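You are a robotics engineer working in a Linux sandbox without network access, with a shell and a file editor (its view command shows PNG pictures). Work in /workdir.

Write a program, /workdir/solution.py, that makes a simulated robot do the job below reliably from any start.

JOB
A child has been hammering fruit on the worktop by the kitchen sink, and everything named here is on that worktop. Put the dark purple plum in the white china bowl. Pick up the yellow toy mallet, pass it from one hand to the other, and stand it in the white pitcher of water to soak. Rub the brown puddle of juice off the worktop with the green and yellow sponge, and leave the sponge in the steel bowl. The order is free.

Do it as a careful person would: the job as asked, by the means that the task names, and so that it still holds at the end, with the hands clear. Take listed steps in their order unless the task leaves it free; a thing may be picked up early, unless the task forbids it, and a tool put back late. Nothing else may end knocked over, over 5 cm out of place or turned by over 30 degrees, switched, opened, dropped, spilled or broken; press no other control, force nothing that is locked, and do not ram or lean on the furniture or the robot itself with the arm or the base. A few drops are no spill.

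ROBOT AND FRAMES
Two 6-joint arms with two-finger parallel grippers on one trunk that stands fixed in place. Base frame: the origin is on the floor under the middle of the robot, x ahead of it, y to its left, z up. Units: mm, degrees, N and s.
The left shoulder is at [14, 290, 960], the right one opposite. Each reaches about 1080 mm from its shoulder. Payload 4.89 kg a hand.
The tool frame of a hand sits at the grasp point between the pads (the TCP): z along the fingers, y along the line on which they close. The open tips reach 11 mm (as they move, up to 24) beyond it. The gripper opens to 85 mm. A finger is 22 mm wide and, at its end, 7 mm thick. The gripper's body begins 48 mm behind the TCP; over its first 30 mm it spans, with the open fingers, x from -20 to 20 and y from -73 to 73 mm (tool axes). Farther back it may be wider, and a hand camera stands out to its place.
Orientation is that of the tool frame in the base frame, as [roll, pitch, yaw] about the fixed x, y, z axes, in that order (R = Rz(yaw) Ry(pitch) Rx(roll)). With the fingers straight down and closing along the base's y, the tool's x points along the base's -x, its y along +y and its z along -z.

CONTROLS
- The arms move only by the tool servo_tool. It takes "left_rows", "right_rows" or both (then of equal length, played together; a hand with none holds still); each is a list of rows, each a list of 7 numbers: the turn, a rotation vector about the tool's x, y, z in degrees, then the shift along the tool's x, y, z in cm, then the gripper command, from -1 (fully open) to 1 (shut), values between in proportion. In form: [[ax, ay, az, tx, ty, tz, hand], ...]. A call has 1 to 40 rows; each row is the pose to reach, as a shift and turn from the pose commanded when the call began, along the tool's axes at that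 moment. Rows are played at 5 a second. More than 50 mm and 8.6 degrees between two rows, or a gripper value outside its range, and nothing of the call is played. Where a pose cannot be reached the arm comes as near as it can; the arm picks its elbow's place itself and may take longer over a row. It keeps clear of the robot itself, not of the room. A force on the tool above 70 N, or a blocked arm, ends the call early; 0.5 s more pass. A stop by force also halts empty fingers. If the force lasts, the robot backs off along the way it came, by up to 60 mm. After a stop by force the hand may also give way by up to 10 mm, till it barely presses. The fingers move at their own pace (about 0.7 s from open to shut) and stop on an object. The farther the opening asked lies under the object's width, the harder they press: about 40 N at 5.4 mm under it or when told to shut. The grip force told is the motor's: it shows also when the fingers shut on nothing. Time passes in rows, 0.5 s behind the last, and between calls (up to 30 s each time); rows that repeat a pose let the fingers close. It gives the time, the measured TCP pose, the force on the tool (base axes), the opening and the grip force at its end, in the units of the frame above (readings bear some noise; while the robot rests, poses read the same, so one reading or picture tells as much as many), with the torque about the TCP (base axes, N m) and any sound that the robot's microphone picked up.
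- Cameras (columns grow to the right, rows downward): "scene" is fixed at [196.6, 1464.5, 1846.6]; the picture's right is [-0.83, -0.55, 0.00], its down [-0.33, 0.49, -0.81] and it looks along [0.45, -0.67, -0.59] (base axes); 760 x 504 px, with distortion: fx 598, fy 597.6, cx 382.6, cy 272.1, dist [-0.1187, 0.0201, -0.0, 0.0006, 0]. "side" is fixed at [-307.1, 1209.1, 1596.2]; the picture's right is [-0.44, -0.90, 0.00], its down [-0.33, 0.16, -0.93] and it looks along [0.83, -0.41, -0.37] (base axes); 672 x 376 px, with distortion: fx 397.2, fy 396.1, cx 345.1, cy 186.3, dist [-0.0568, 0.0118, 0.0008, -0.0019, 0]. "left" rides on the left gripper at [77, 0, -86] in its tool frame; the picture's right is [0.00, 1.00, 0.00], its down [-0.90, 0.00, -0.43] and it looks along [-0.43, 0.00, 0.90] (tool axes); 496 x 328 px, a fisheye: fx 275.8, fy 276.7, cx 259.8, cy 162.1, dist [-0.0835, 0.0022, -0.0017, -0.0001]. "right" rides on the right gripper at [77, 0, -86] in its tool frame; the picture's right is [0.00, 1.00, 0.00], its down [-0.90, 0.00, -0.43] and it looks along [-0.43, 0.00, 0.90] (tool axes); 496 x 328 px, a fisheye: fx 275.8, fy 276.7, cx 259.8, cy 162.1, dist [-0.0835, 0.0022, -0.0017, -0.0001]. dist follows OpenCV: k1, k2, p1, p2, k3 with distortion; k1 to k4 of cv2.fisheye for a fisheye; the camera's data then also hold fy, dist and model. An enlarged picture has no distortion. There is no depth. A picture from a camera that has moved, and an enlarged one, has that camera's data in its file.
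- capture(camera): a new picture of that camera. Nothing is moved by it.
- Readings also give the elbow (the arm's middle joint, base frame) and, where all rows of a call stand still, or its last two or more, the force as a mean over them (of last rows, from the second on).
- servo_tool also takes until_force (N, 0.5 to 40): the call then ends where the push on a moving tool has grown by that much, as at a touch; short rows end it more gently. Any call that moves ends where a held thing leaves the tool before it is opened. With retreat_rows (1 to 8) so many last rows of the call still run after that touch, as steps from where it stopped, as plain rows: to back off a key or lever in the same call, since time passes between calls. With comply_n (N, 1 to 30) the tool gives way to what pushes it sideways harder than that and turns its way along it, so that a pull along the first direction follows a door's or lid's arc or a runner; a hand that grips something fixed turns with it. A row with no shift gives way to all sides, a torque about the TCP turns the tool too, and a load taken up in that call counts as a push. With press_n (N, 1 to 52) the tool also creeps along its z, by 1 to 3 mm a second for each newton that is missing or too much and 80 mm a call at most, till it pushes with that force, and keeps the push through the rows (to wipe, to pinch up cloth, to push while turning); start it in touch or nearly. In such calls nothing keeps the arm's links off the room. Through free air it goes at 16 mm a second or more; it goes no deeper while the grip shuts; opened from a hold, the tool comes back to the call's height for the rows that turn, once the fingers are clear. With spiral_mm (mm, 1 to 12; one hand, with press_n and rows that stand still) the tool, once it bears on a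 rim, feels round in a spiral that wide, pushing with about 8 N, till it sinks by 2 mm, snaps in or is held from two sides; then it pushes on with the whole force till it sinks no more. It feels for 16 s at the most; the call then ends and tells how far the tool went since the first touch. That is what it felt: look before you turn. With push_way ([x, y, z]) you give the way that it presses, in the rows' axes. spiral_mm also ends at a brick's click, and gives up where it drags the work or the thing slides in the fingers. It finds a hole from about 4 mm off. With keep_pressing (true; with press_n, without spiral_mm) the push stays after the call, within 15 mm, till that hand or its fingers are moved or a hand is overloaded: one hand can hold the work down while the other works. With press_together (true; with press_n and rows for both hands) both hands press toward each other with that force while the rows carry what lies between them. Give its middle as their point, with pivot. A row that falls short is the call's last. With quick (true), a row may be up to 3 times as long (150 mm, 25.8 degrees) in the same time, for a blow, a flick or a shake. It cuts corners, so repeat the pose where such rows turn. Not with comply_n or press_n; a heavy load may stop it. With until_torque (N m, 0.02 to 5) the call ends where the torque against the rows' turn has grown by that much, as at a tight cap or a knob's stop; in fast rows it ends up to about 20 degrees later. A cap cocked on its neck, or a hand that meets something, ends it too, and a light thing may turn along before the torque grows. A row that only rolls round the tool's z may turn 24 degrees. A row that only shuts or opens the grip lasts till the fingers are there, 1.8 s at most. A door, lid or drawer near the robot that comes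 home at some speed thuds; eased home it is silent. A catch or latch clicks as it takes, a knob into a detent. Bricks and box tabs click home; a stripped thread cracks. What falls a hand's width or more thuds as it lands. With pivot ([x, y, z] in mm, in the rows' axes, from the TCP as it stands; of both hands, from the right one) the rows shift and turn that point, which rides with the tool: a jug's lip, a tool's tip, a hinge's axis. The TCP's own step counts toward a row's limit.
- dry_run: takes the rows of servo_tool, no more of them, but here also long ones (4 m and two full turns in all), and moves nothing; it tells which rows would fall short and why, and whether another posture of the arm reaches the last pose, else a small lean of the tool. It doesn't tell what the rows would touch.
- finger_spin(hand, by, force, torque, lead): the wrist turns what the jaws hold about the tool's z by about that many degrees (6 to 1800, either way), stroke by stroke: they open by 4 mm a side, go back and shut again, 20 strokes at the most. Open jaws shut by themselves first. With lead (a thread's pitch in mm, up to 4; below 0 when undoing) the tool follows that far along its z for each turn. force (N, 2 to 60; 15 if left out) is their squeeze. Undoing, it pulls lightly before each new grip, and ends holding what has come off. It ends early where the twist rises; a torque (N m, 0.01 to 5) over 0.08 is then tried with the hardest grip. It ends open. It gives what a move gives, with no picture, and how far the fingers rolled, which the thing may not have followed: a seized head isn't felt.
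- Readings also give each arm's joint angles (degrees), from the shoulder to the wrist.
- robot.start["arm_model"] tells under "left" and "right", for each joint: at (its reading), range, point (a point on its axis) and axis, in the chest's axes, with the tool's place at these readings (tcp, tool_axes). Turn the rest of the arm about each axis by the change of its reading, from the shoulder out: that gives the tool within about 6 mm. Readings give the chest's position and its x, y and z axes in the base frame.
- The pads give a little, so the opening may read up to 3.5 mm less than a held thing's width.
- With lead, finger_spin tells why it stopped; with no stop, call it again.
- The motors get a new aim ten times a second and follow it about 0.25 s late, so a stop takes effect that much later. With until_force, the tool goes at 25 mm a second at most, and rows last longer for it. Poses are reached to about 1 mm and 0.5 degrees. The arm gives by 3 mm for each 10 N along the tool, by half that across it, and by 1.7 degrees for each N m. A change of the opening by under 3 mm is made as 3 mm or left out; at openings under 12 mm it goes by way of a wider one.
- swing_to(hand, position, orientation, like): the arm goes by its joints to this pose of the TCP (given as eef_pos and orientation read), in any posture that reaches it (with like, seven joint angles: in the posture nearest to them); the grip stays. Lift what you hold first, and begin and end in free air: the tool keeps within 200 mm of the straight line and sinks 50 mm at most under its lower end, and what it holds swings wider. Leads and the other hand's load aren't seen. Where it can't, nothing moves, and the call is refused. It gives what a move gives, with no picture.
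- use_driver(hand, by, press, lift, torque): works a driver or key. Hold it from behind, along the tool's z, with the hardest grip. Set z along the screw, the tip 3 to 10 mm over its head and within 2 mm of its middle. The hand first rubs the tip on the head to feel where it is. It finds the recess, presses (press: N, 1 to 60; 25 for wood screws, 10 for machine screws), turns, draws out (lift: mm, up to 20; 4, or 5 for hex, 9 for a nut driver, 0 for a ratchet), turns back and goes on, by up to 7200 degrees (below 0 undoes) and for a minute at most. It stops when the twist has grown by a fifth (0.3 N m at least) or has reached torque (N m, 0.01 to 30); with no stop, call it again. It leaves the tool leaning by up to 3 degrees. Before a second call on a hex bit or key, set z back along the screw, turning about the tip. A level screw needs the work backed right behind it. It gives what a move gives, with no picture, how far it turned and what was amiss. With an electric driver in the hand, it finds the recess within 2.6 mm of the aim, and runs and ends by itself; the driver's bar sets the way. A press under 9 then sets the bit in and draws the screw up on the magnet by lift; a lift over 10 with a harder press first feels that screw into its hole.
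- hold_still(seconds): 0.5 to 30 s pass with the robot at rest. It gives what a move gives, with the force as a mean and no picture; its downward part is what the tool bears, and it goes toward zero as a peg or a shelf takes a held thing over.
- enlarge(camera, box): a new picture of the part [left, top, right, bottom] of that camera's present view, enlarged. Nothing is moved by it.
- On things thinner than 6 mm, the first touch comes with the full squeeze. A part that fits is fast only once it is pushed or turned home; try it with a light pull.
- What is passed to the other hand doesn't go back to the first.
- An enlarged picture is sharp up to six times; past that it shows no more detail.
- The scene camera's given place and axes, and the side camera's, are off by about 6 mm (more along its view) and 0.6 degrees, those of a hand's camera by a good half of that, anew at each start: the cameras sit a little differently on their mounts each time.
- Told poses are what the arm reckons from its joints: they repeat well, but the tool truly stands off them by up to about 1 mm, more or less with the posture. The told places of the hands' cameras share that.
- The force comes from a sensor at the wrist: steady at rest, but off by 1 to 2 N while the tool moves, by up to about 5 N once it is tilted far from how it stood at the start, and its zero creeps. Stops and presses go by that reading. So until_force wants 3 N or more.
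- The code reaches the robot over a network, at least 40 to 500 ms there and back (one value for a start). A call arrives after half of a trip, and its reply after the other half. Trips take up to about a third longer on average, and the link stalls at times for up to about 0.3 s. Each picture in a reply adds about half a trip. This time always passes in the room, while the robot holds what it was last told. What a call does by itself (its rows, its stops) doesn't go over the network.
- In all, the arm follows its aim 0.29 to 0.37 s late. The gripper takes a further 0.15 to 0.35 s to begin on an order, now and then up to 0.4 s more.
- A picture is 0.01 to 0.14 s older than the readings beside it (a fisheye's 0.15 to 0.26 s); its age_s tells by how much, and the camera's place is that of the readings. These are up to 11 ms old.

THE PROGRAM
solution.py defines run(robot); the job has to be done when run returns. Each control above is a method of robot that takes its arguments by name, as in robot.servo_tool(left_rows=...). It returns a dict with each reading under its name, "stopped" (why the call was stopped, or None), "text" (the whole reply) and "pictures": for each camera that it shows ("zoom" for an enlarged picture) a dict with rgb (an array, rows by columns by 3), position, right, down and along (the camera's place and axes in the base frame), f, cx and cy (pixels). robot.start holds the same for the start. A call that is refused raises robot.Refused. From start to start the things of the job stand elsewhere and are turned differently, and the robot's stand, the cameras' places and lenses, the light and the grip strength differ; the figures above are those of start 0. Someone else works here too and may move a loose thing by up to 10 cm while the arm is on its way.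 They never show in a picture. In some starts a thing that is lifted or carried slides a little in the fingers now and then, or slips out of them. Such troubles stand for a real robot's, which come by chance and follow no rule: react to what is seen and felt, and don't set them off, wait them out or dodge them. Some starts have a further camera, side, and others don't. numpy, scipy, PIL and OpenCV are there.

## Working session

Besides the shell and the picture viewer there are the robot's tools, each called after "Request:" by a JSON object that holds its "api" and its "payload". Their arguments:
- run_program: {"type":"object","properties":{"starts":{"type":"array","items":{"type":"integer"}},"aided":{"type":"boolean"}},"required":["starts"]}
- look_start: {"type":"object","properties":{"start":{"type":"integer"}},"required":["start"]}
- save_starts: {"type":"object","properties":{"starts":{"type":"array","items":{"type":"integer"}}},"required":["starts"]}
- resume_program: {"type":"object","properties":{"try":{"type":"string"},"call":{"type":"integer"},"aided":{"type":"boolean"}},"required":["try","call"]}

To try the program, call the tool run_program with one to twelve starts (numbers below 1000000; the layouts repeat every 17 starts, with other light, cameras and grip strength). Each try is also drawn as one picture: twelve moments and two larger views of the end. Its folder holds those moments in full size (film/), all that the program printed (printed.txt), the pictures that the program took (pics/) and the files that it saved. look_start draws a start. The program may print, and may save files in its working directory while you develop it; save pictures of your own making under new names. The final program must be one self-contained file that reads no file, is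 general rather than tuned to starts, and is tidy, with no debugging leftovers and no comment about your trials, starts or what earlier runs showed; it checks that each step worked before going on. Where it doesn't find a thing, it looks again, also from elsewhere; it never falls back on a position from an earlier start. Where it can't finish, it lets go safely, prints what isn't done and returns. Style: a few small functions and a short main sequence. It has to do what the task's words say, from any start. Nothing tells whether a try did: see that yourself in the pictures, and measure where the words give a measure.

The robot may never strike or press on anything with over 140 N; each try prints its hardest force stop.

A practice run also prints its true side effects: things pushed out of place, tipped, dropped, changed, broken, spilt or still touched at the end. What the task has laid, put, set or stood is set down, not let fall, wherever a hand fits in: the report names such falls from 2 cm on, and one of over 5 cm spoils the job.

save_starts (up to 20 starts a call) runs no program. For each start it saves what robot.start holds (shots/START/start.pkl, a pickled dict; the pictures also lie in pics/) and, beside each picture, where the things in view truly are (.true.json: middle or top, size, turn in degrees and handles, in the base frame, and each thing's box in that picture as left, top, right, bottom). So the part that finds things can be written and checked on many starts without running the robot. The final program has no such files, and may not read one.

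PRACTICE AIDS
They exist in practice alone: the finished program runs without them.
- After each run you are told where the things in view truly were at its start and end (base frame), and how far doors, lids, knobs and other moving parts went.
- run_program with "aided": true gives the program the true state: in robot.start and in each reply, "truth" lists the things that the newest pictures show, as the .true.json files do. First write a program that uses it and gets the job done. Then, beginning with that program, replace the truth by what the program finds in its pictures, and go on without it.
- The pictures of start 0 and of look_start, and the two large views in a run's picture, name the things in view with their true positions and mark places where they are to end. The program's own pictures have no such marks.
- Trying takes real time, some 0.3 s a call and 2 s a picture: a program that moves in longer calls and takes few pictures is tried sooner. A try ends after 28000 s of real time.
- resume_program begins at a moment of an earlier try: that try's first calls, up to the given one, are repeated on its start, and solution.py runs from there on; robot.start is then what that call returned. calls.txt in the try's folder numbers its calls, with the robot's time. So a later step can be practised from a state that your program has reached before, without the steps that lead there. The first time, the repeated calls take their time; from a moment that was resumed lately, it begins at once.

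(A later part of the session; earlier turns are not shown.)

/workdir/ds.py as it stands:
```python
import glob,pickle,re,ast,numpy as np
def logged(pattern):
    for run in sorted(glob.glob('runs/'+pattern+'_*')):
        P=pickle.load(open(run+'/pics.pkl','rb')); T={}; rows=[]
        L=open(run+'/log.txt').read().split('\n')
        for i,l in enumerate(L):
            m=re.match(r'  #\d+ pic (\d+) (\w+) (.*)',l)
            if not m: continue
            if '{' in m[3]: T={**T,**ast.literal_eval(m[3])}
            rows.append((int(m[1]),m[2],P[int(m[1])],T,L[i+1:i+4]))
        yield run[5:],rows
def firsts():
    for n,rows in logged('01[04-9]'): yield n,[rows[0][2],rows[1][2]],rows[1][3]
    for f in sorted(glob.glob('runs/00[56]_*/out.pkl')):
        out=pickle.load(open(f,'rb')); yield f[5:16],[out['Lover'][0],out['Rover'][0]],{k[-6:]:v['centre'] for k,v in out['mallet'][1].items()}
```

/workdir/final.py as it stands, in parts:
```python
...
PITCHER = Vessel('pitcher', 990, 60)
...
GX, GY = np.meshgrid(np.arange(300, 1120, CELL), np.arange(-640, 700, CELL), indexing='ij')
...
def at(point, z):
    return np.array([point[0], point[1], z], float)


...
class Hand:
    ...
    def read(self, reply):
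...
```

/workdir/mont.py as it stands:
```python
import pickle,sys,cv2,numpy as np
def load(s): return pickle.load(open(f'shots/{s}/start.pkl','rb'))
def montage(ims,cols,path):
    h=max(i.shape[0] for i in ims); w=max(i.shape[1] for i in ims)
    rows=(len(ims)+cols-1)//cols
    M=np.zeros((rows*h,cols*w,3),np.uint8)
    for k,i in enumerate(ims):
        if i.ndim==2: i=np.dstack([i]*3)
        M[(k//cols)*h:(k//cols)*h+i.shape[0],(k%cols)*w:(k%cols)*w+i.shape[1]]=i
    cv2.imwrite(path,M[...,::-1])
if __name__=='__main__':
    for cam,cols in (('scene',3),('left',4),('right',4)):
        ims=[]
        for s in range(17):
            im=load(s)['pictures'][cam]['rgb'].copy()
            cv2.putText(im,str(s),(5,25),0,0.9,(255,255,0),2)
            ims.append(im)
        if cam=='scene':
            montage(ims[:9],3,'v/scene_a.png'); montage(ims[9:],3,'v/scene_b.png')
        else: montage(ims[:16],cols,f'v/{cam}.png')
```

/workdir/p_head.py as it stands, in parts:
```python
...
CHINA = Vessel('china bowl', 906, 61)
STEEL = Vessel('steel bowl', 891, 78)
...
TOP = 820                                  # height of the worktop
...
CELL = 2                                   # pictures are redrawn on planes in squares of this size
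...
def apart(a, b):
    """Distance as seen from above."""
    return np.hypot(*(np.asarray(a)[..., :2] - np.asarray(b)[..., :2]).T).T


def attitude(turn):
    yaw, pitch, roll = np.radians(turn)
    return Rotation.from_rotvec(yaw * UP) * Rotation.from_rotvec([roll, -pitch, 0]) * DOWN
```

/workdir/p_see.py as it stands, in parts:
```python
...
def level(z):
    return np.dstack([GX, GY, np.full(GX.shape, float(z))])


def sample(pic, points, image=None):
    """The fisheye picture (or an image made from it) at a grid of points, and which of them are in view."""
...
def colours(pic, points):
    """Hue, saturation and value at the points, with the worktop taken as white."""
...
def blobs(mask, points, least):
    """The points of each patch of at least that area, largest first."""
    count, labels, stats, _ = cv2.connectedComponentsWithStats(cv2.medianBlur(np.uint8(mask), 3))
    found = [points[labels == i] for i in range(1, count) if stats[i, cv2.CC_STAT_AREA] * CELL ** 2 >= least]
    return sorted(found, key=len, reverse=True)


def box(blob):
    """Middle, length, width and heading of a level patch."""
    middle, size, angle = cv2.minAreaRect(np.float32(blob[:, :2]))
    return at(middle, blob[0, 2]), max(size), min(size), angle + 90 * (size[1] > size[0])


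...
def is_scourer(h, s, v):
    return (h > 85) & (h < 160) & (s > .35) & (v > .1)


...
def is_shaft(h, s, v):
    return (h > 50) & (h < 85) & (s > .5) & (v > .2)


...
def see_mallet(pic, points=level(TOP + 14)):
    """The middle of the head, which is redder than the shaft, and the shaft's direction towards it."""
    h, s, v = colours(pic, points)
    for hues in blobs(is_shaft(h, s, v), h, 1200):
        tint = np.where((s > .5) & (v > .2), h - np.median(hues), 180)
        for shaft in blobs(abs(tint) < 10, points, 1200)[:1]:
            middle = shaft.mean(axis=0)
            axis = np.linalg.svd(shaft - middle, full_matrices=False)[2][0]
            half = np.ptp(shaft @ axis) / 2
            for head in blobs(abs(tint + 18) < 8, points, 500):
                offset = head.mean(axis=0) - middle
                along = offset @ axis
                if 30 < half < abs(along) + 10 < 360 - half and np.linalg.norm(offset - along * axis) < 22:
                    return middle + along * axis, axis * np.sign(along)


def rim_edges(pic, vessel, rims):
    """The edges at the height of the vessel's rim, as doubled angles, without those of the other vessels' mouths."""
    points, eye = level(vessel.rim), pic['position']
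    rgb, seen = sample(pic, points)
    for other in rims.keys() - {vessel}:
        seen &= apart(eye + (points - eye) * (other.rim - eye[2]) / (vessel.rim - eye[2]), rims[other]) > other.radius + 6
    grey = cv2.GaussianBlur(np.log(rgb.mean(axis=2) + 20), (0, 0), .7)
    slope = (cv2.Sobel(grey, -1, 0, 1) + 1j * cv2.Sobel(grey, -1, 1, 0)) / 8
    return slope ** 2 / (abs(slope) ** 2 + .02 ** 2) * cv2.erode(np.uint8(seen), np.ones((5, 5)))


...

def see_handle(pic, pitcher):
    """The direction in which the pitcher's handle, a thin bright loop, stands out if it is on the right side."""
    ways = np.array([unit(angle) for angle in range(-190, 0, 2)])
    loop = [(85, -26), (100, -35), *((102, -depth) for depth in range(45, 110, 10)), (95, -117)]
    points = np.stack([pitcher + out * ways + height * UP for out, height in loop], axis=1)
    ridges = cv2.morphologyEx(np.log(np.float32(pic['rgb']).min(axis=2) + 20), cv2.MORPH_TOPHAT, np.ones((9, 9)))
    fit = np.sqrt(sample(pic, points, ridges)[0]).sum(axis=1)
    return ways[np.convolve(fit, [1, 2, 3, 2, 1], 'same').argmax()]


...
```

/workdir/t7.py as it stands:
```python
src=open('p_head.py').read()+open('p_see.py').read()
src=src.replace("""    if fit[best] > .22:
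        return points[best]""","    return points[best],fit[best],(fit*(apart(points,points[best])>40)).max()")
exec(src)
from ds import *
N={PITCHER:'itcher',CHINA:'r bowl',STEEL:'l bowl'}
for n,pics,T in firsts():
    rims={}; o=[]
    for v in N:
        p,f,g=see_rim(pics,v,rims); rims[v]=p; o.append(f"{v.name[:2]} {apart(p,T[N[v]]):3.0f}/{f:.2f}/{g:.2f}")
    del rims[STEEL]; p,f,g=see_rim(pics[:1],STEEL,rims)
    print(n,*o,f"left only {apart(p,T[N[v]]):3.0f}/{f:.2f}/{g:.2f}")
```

View /workdir/v/a.png

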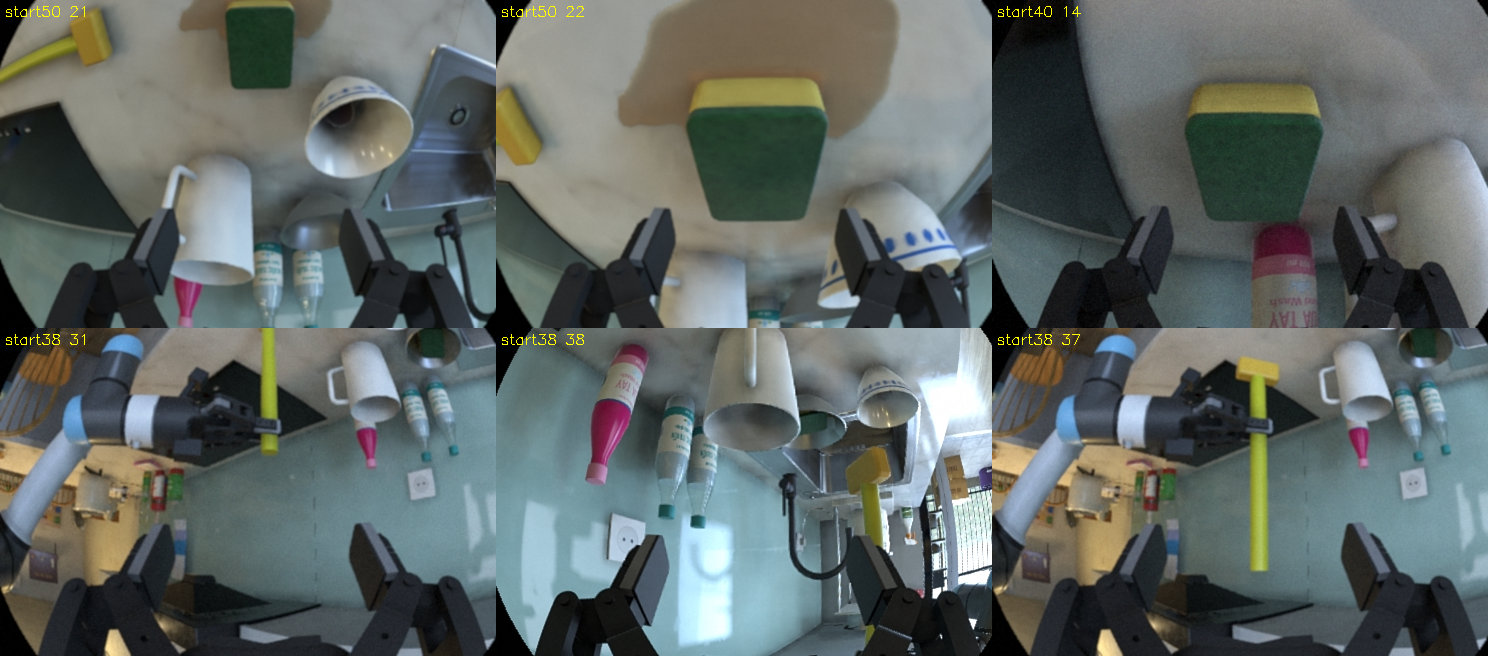

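```bash
cd /workdir && cat > t11.py <<'E'
exec(open('p_head.py').read()+open('p_see.py').read())
from ds import *
pts=level(TOP+32)
for n,rows in logged('014'):
    o=[]
    for i,side,pic,T,nxt in rows:
        if 'see_sponge' in nxt[0] and pic['position'][2]<1200:
            h,s,v=colours(pic,pts); core=apart(pts,T['sponge'])<24
            b=[(*np.round(box(b)[1:3]).astype(int).tolist(),round(len(b)*4/np.prod(box(b)[1:3]),2).item()) for b in blobs(is_scourer(h,s,v),pts,1000)]
            print(n,i,side,int(pic['position'][2]),'h',np.percentile(h[core],[5,50,95]).round(),'s',np.percentile(s[core],[5,50,95]).round(2),'v',np.median(v[core]).round(2),b)
        if i>24: break
pic=pickle.load(open('runs/014_start38/pics.pkl','rb'))[38]
x, z = np.meshgrid(np.arange(-250, 360, CELL), np.arange(-80, 300, CELL))
pts=np.array([734,62,1287])+np.dstack([x,0*x,z])@attitude((-29,72,0)).as_matrix().T
h,s,v=colours(pic,pts); rgb=cv2.cvtColor(cv2.merge([h,s,v]),cv2.COLOR_HSV2RGB)
hu=blobs(is_shaft(h,s,v),h,500); print([(len(b)*4,np.median(b)) for b in hu])
tint=np.where((s > .5) & (v > .2), h - np.median(hu[0]), 180)
from mont import montage
montage([cv2.resize(np.uint8(np.clip(a,0,255)),None,fx=2,fy=2) for a in(rgb*150,np.dstack([abs(tint+18)<8,abs(tint)<10,0*h])*255)],2,'v/a.png')
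print(h[78,225:255:2].round(),s[78,225:255:2].round(2))
E
python3 t11.py
```

```text
014_start34 17 right 1136 h [136. 140. 144.] s [0.45 0.5  0.55] v 0.45 [(90, 62, 0.99)]
014_start34 18 right 981 h [136. 142. 149.] s [0.43 0.48 0.52] v 0.51 [(92, 62, 0.99)]
014_start34 20 left 1137 h [140. 143. 146.] s [0.47 0.51 0.55] v 0.36 [(90, 60, 1.03)]
014_start34 21 left 981 h [137. 143. 149.] s [0.46 0.5  0.54] v 0.36 [(92, 60, 1.04)]
014_start35 25 right 1132 h [133. 136. 139.] s [0.49 0.54 0.58] v 0.34 [(91, 61, 0.98)]
014_start38 17 right 1129 h [141. 143. 146.] s [0.49 0.53 0.57] v 0.47 [(93, 63, 0.99)]
014_start38 18 right 981 h [142. 146. 149.] s [0.5  0.54 0.58] v 0.44 [(94, 63, 1.0)]
014_start38 20 left 1136 h [139. 143. 146.] s [0.46 0.51 0.56] v 0.36 [(86, 58, 1.03)]
014_start38 21 left 983 h [138. 144. 150.] s [0.42 0.49 0.55] v 0.36 [(88, 60, 0.99)]
014_start40 13 right 1095 h [140. 144. 148.] s [0.47 0.53 0.58] v 0.39 [(92, 62, 0.99)]
014_start40 14 right 940 h [144. 151. 157.] s [0.33 0.39 0.44] v 0.44 [(90, 61, 0.76)]
014_start40 18 right 1094 h [139. 144. 148.] s [0.47 0.53 0.58] v 0.39 [(92, 62, 0.98)]
014_start40 19 right 941 h [144. 150. 157.] s [0.35 0.4  0.45] v 0.43 [(92, 62, 0.81)]
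014_start40 21 left 1137 h [145. 147. 148.] s [0.48 0.52 0.55] v 0.37 [(92, 60, 1.03)]
014_start40 22 left 1137 h [145. 146. 148.] s [0.48 0.52 0.56] v 0.37 [(92, 60, 1.03)]
014_start40 23 left 982 h [138. 142. 149.] s [0.42 0.49 0.53] v 0.36 [(94, 62, 1.01)]
014_start42 25 right 1137 h [129. 135. 139.] s [0.44 0.47 0.51] v 0.39 [(91, 61, 0.99)]
014_start44 13 right 1136 h [132. 134. 137.] s [0.44 0.47 0.5 ] v 0.41 [(94, 64, 0.98)]
014_start44 14 right 981 h [132. 135. 137.] s [0.43 0.46 0.49] v 0.41 [(97, 65, 0.99)]
014_start44 16 left 1136 h [139. 142. 144.] s [0.45 0.5  0.53] v 0.39 [(90, 60, 1.04)]
014_start44 17 left 982 h [140. 144. 151.] s [0.43 0.5  0.54] v 0.37 [(88, 60, 1.04)]
014_start48 13 right 1136 h [138. 141. 144.] s [0.46 0.5  0.54] v 0.43 [(91, 61, 0.98)]
014_start48 14 right 981 h [134. 140. 147.] s [0.42 0.48 0.54] v 0.44 [(90, 61, 0.98)]
014_start48 16 left 1136 h [136. 138. 140.] s [0.46 0.5  0.53] v 0.36 [(92, 62, 1.02)]
014_start48 17 left 982 h [135. 139. 146.] s [0.46 0.51 0.55] v 0.34 [(96, 62, 1.03)]
014_start48 22 left 1136 h [134. 137. 140.] s [0.46 0.5  0.54] v 0.33 [(92, 62, 1.04)]
014_start48 23 left 982 h [133. 138. 145.] s [0.44 0.5  0.54] v 0.32 [(96, 64, 1.02)]
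014_start50 17 right 1096 h [135. 140. 143.] s [0.47 0.51 0.54] v 0.38 [(88, 58, 1.03)]
014_start50 18 right 941 h [145. 152. 158.] s [0.34 0.38 0.43] v 0.42 [(76, 56, 0.88)]
014_start50 20 left 1137 h [138. 139. 141.] s [0.46 0.49 0.52] v 0.36 [(90, 60, 1.0)]
014_start50 21 left 1097 h [141. 142. 144.] s [0.47 0.5  0.53] v 0.37 [(90, 60, 1.04)]
014_start50 22 left 941 h [145. 152. 157.] s [0.3  0.37 0.4 ] v 0.4 [(60, 54, 0.9)]
014_start50 25 left 1095 h [141. 143. 144.] s [0.46 0.49 0.51] v 0.38 [(92, 60, 1.01)]
[(1484, np.float32(52.83168))]
[56. 55. 55. 50. 41. 42. 43. 42. 43. 42. 42. 42. 41. 41. 39.] [0.72 0.73 0.73 0.74 0.7  0.67 0.63 0.62 0.62 0.63 0.64 0.63 0.65 0.66
 0.66]
```

View /workdir/v/a.png

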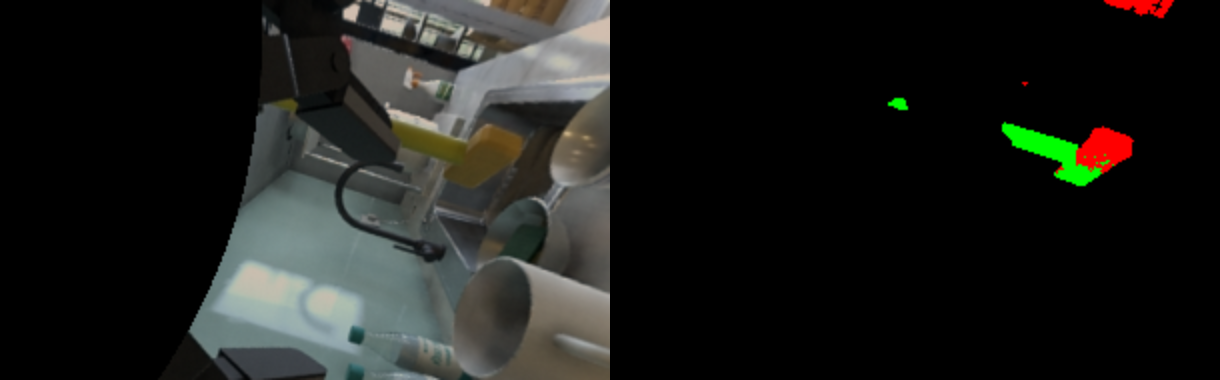

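```bash
cd /workdir && python3 - <<'E'
s=open('p_see.py').read()
a=s.index('def rim_edges'); b=s.index('def see_handle')
s=s[:a]+'''def rim_fit(pic, vessel, rims):
    """For each spot: how well a rim centred there fits the edges that the other vessels' mouths do not explain."""
    points, eye = level(vessel.rim), pic['position']
    rgb, seen = sample(pic, points)
    for other in rims.keys() - {vessel}:
        behind = eye + (points - eye) * (other.rim - eye[2]) / (vessel.rim - eye[2])
        seen &= apart(behind, rims[other]) > other.radius + 6
    grey = cv2.GaussianBlur(np.log(rgb.mean(axis=2) + 20), (0, 0), .7)
    slope = (cv2.Sobel(grey, -1, 0, 1) + 1j * cv2.Sobel(grey, -1, 1, 0)) / 8
    edges = slope ** 2 / (abs(slope) ** 2 + .02 ** 2) * cv2.erode(np.uint8(seen), np.ones((5, 5)))
    span = CELL * np.arange(-45, 46)
    spoke = span[:, None] + 1j * span
    ring = np.exp(-(abs(spoke) - vessel.radius) ** 2 / 8)
    ring = ring / ring.sum() * np.exp(2j * np.angle(spoke))
    return sum(cv2.filter2D(np.float32(part(edges)), -1, np.float32(part(ring))) for part in (np.real, np.imag))


def see_rim(pics, vessel, rims):
    """The middle of the vessel's rim, near where it last stood. The cameras may disagree by a little."""
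    points = level(vessel.rim)
    fit = np.mean([cv2.dilate(rim_fit(pic, vessel, rims), np.ones((5, 5))) for pic in pics], axis=0)
    zone = apart(points, rims[vessel]) < 130 if vessel in rims else (GX > 470) & (GX < 1060) & (abs(GY) < 420)
    fit = cv2.GaussianBlur(fit, (0, 0), 1.5) * zone
    best = np.unravel_index(fit.argmax(), fit.shape)
    if fit[best] > .28:
        return points[best]


'''+s[b:]
s=s.replace("return (h > 85) & (h < 160) & (s > .35) & (v > .1)","return (h > 85) & (h < 168) & (s > .27) & (v > .15) & (v < .8)")
s=s.replace("abs(tint) < 10","abs(tint - 2) < 9").replace("abs(tint + 18) < 8","abs(tint + 16.5) < 9.5")
open('p_see.py','w').write(s)
E
sed -i 's/> .22:/> .28:/' t7.py; cat >> t7.py <<'E'
for n,rows in logged('01[04]'):
    o=[]; rims=None
    for i,side,pic,T,nxt in rows:
        if 'see_rim' in nxt[0] and 'see_rim' not in nxt[1] and len(o)<9:
            v=[v for v in N if v.name in nxt[0]][0]
            rims={w:at(T[N[w]],w.rim) for w in N}
            rims[PITCHER]=see_rim([rows[0][2],rows[1][2]],PITCHER,{})[0]; c=rims[v]
            p,f,g=see_rim([pic],v,rims); o.append(f"{i}{v.name[:2]} {apart(p,c):.0f}/{f:.2f}/{g:.2f}")
    print(n,*o)
E
python3 t7.py
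```

```text
010_start23 pi  17/0.75/0.27 ch   5/0.60/0.33 st   3/0.49/0.23 left only   4/0.69/0.35
010_start25 pi  15/0.58/0.34 ch   5/0.77/0.31 st   3/0.43/0.23 left only   3/0.68/0.36
010_start26 pi  20/0.71/0.27 ch   4/0.75/0.31 st   3/0.39/0.23 left only   2/0.73/0.30
010_start33 pi   8/0.70/0.36 ch   6/0.56/0.33 st  15/0.48/0.24 left only  10/0.63/0.35
014_start34 pi  16/0.65/0.31 ch   4/0.75/0.32 st   6/0.39/0.25 left only   6/0.66/0.41
014_start35 pi  18/0.67/0.32 ch  12/0.73/0.27 st  18/0.44/0.22 left only  18/0.59/0.32
014_start38 pi  20/0.66/0.33 ch   4/0.65/0.28 st   9/0.40/0.25 left only   9/0.64/0.39
014_start40 pi  22/0.76/0.31 ch   4/0.74/0.34 st   3/0.50/0.23 left only   3/0.67/0.32
014_start42 pi  21/0.50/0.32 ch   1/0.77/0.31 st   1/0.40/0.25 left only   6/0.65/0.30
014_start44 pi  29/0.61/0.28 ch   6/0.71/0.29 st   6/0.38/0.23 left only   8/0.69/0.41
014_start48 pi  26/0.46/0.38 ch   5/0.57/0.32 st   8/0.37/0.22 left only  13/0.60/0.41
014_start50 pi  22/0.62/0.30 ch   7/0.54/0.31 st   5/0.44/0.25 left only  13/0.58/0.42
005_start2/ pi  26/0.50/0.33 ch   2/0.80/0.33 st   2/0.53/0.25 left only   3/0.70/0.34
006_start10 pi  15/0.58/0.38 ch   8/0.75/0.34 st   8/0.53/0.23 left only   9/0.72/0.36
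006_start14 pi  23/0.49/0.33 ch   2/0.82/0.33 st   2/0.49/0.27 left only   5/0.70/0.35
006_start16 pi  21/0.49/0.38 ch   3/0.77/0.37 st   4/0.55/0.24 left only   2/0.68/0.38
006_start4/ pi  22/0.49/0.33 ch   3/0.76/0.38 st   1/0.51/0.30 left only   4/0.68/0.40
006_start6/ pi  22/0.61/0.29 ch   2/0.79/0.33 st   3/0.48/0.26 left only   3/0.66/0.34
006_start8/ pi  22/0.68/0.34 ch   3/0.80/0.34 st   1/0.52/0.25 left only   4/0.70/0.34
010_start23 4ch 2/0.72/0.51 11ch 2/0.79/0.41 20st 4/0.45/0.26 21st 3/0.75/0.41
010_start25 4ch 4/0.75/0.41 5ch 4/0.77/0.34 13st 4/0.43/0.31 14st 6/0.77/0.38 33pi 12/0.39/0.18 34pi 10/0.43/0.28 35pi 10/0.42/0.22
010_start26 8ch 2/0.69/0.53 9ch 2/0.78/0.43 18st 3/0.44/0.36 19st 4/0.75/0.30
010_start33 4ch 3/0.55/0.42 5ch 2/0.66/0.38 13st 5/0.42/0.22 14st 3/0.37/0.22 44pi 6/0.45/0.27 45pi 6/0.45/0.26 46pi 6/0.46/0.26
014_start34 4ch 4/0.66/0.53 5ch 4/0.43/0.32 6ch 6/0.74/0.39 23st 8/0.41/0.31 24st 7/0.54/0.25 26st 6/0.64/0.23 32pi 6/0.48/0.23 33pi 6/0.50/0.25 34pi 6/0.50/0.23
014_start35 4ch 6/0.60/0.48 5ch 4/0.39/0.30 6ch 7/0.68/0.39 31st 2/0.45/0.33 32st 2/0.44/0.23 34st 6/0.58/0.23 40pi 14/0.46/0.26 41pi 14/0.41/0.25 42pi 16/0.44/0.25
014_start38 4ch 6/0.63/0.40 5ch 7/0.37/0.30 6ch 6/0.73/0.42 23st 3/0.50/0.30 24st 1/0.44/0.24 26st 4/0.67/0.26 38pi 4/0.44/0.21 39pi 4/0.39/0.21 44pi 3/0.43/0.23
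014_start40 4ch 2/0.68/0.44 5ch 2/0.40/0.23 6ch 4/0.79/0.39 15st 2/0.78/0.27 25st 2/0.44/0.31 26st 2/0.46/0.31 28st 2/0.79/0.42 34pi 3/0.38/0.24 35pi 103/0.28/0.27
014_start42 4ch 6/0.68/0.40 5ch 6/0.44/0.28 6ch 4/0.76/0.33 31st 6/0.44/0.35 32st 6/0.54/0.21 34st 6/0.74/0.32 44pi 6/0.44/0.20 45pi 6/0.41/0.21 46pi 6/0.43/0.23
014_start44 4ch 4/0.67/0.44 5ch 4/0.45/0.25 6ch 4/0.72/0.41 19st 4/0.44/0.38 20st 4/0.53/0.19 22st 4/0.74/0.34 28pi 2/0.45/0.23 29pi 2/0.32/0.29 30pi 2/0.37/0.21
014_start48 4ch 5/0.70/0.40 5ch 5/0.39/0.29 6ch 4/0.79/0.34 19st 129/0.15/0.09 24st 122/0.14/0.09 29st 129/0.16/0.09 34st 120/0.14/0.09 39st 129/0.15/0.08 44st 122/0.14/0.10
014_start50 4ch 6/0.68/0.56 5ch 7/0.44/0.22 6ch 6/0.75/0.42 60pi 10/0.44/0.23 61pi 10/0.45/0.26 62pi 10/0.47/0.26 63pi 10/0.46/0.24
```

```bash
cd /workdir && python3 - <<'E'
s=open('p_see.py').read()
s=s.replace("    for other in rims.keys() - {vessel}:\n","    for other in (other for other in rims if other.rim > vessel.rim):\n").replace("that the other vessels' mouths do not explain","that no taller vessel's mouth explains")
open('p_see.py','w').write(s)
E
cat > t12.py <<'E'
exec(open('p_head.py').read()+open('p_see.py').read())
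from ds import *
N={PITCHER:'itcher',CHINA:'r bowl',STEEL:'l bowl'}
zone=(GX > 470) & (GX < 1060) & (abs(GY) < 420)
for n,pics,T in firsts():
    rims={}; o=[]
    for v in N:
        F=np.array([cv2.GaussianBlur(cv2.dilate(rim_fit(p,v,rims),np.ones((5,5))),(0,0),1.5)*zone for p in pics]); rims[v]=c=see_rim(pics,v,rims)
        near=apart(level(0),c)<40; b=np.unravel_index((F.mean(0)*near).argmax(),near.shape)
        G=np.sqrt(np.clip(F,0,1)).mean(0)**2
        o.append(f"{v.name[:2]} L{F[0][b]:.2f} R{F[1][b]:.2f} mean {F.mean(0)[b]:.2f}/{(F.mean(0)*~near).max():.2f} sq {G[b]:.2f}/{(G*~near).max():.2f} |")
    print(n[-7:],*o)
E
python3 t12.py
```

```text
start23 pi L0.77 R0.72 mean 0.75/0.27 sq 0.75/0.27 | ch L0.69 R0.50 mean 0.60/0.33 sq 0.59/0.31 | st L0.68 R0.30 mean 0.49/0.23 sq 0.47/0.23 |
start25 pi L0.55 R0.60 mean 0.58/0.34 sq 0.58/0.33 | ch L0.76 R0.79 mean 0.77/0.31 sq 0.77/0.26 | st L0.68 R0.17 mean 0.43/0.23 sq 0.38/0.23 |
start26 pi L0.71 R0.72 mean 0.71/0.27 sq 0.71/0.26 | ch L0.74 R0.76 mean 0.75/0.31 sq 0.75/0.26 | st L0.73 R0.05 mean 0.39/0.23 sq 0.29/0.23 |
start33 pi L0.71 R0.69 mean 0.70/0.36 sq 0.70/0.27 | ch L0.73 R0.39 mean 0.56/0.33 sq 0.55/0.28 | st L0.60 R0.36 mean 0.48/0.24 sq 0.47/0.24 |
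start34 pi L0.66 R0.65 mean 0.65/0.31 sq 0.65/0.30 | ch L0.72 R0.78 mean 0.75/0.32 sq 0.75/0.28 | st L0.66 R0.13 mean 0.39/0.25 sq 0.34/0.25 |
start35 pi L0.69 R0.66 mean 0.67/0.32 sq 0.67/0.29 | ch L0.74 R0.73 mean 0.73/0.27 sq 0.73/0.26 | st L0.59 R0.28 mean 0.44/0.22 sq 0.42/0.21 |
start38 pi L0.65 R0.66 mean 0.66/0.33 sq 0.66/0.32 | ch L0.74 R0.57 mean 0.65/0.28 sq 0.65/0.23 | st L0.64 R0.15 mean 0.40/0.25 sq 0.35/0.25 |
start40 pi L0.80 R0.72 mean 0.76/0.31 sq 0.76/0.29 | ch L0.79 R0.68 mean 0.74/0.34 sq 0.74/0.32 | st L0.67 R0.32 mean 0.50/0.23 sq 0.48/0.23 |
start42 pi L0.44 R0.56 mean 0.50/0.32 sq 0.50/0.32 | ch L0.75 R0.79 mean 0.77/0.31 sq 0.77/0.30 | st L0.63 R0.17 mean 0.40/0.25 sq 0.36/0.24 |
start44 pi L0.67 R0.56 mean 0.61/0.28 sq 0.61/0.28 | ch L0.67 R0.76 mean 0.71/0.29 sq 0.71/0.24 | st L0.68 R0.07 mean 0.38/0.23 sq 0.30/0.21 |
start48 pi L0.24 R0.69 mean 0.46/0.38 sq 0.43/0.37 | ch L0.78 R0.36 mean 0.57/0.32 sq 0.55/0.31 | st L0.58 R0.17 mean 0.37/0.22 sq 0.34/0.22 |
start50 pi L0.61 R0.64 mean 0.62/0.30 sq 0.62/0.29 | ch L0.74 R0.34 mean 0.54/0.31 sq 0.52/0.28 | st L0.43 R0.45 mean 0.44/0.25 sq 0.44/0.24 |
start2/ pi L0.49 R0.51 mean 0.50/0.33 sq 0.50/0.28 | ch L0.78 R0.81 mean 0.80/0.33 sq 0.80/0.32 | st L0.69 R0.37 mean 0.53/0.25 sq 0.52/0.25 |
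start10 pi L0.77 R0.40 mean 0.58/0.38 sq 0.57/0.33 | ch L0.72 R0.78 mean 0.75/0.34 sq 0.75/0.32 | st L0.71 R0.34 mean 0.53/0.23 sq 0.51/0.23 |
start14 pi L0.19 R0.79 mean 0.49/0.33 sq 0.44/0.31 | ch L0.82 R0.82 mean 0.82/0.33 sq 0.82/0.30 | st L0.69 R0.29 mean 0.49/0.27 sq 0.47/0.27 |
start16 pi L0.24 R0.75 mean 0.49/0.38 sq 0.46/0.35 | ch L0.76 R0.79 mean 0.77/0.37 sq 0.77/0.36 | st L0.68 R0.42 mean 0.55/0.24 sq 0.54/0.24 |
start4/ pi L0.48 R0.51 mean 0.49/0.33 sq 0.49/0.30 | ch L0.76 R0.75 mean 0.76/0.38 sq 0.76/0.37 | st L0.65 R0.36 mean 0.51/0.30 sq 0.50/0.30 |
start6/ pi L0.44 R0.79 mean 0.61/0.29 sq 0.60/0.29 | ch L0.78 R0.81 mean 0.79/0.33 sq 0.79/0.31 | st L0.66 R0.31 mean 0.48/0.26 sq 0.47/0.26 |
start8/ pi L0.67 R0.69 mean 0.68/0.34 sq 0.68/0.30 | ch L0.79 R0.82 mean 0.80/0.34 sq 0.80/0.31 | st L0.69 R0.35 mean 0.52/0.25 sq 0.51/0.25 |
```

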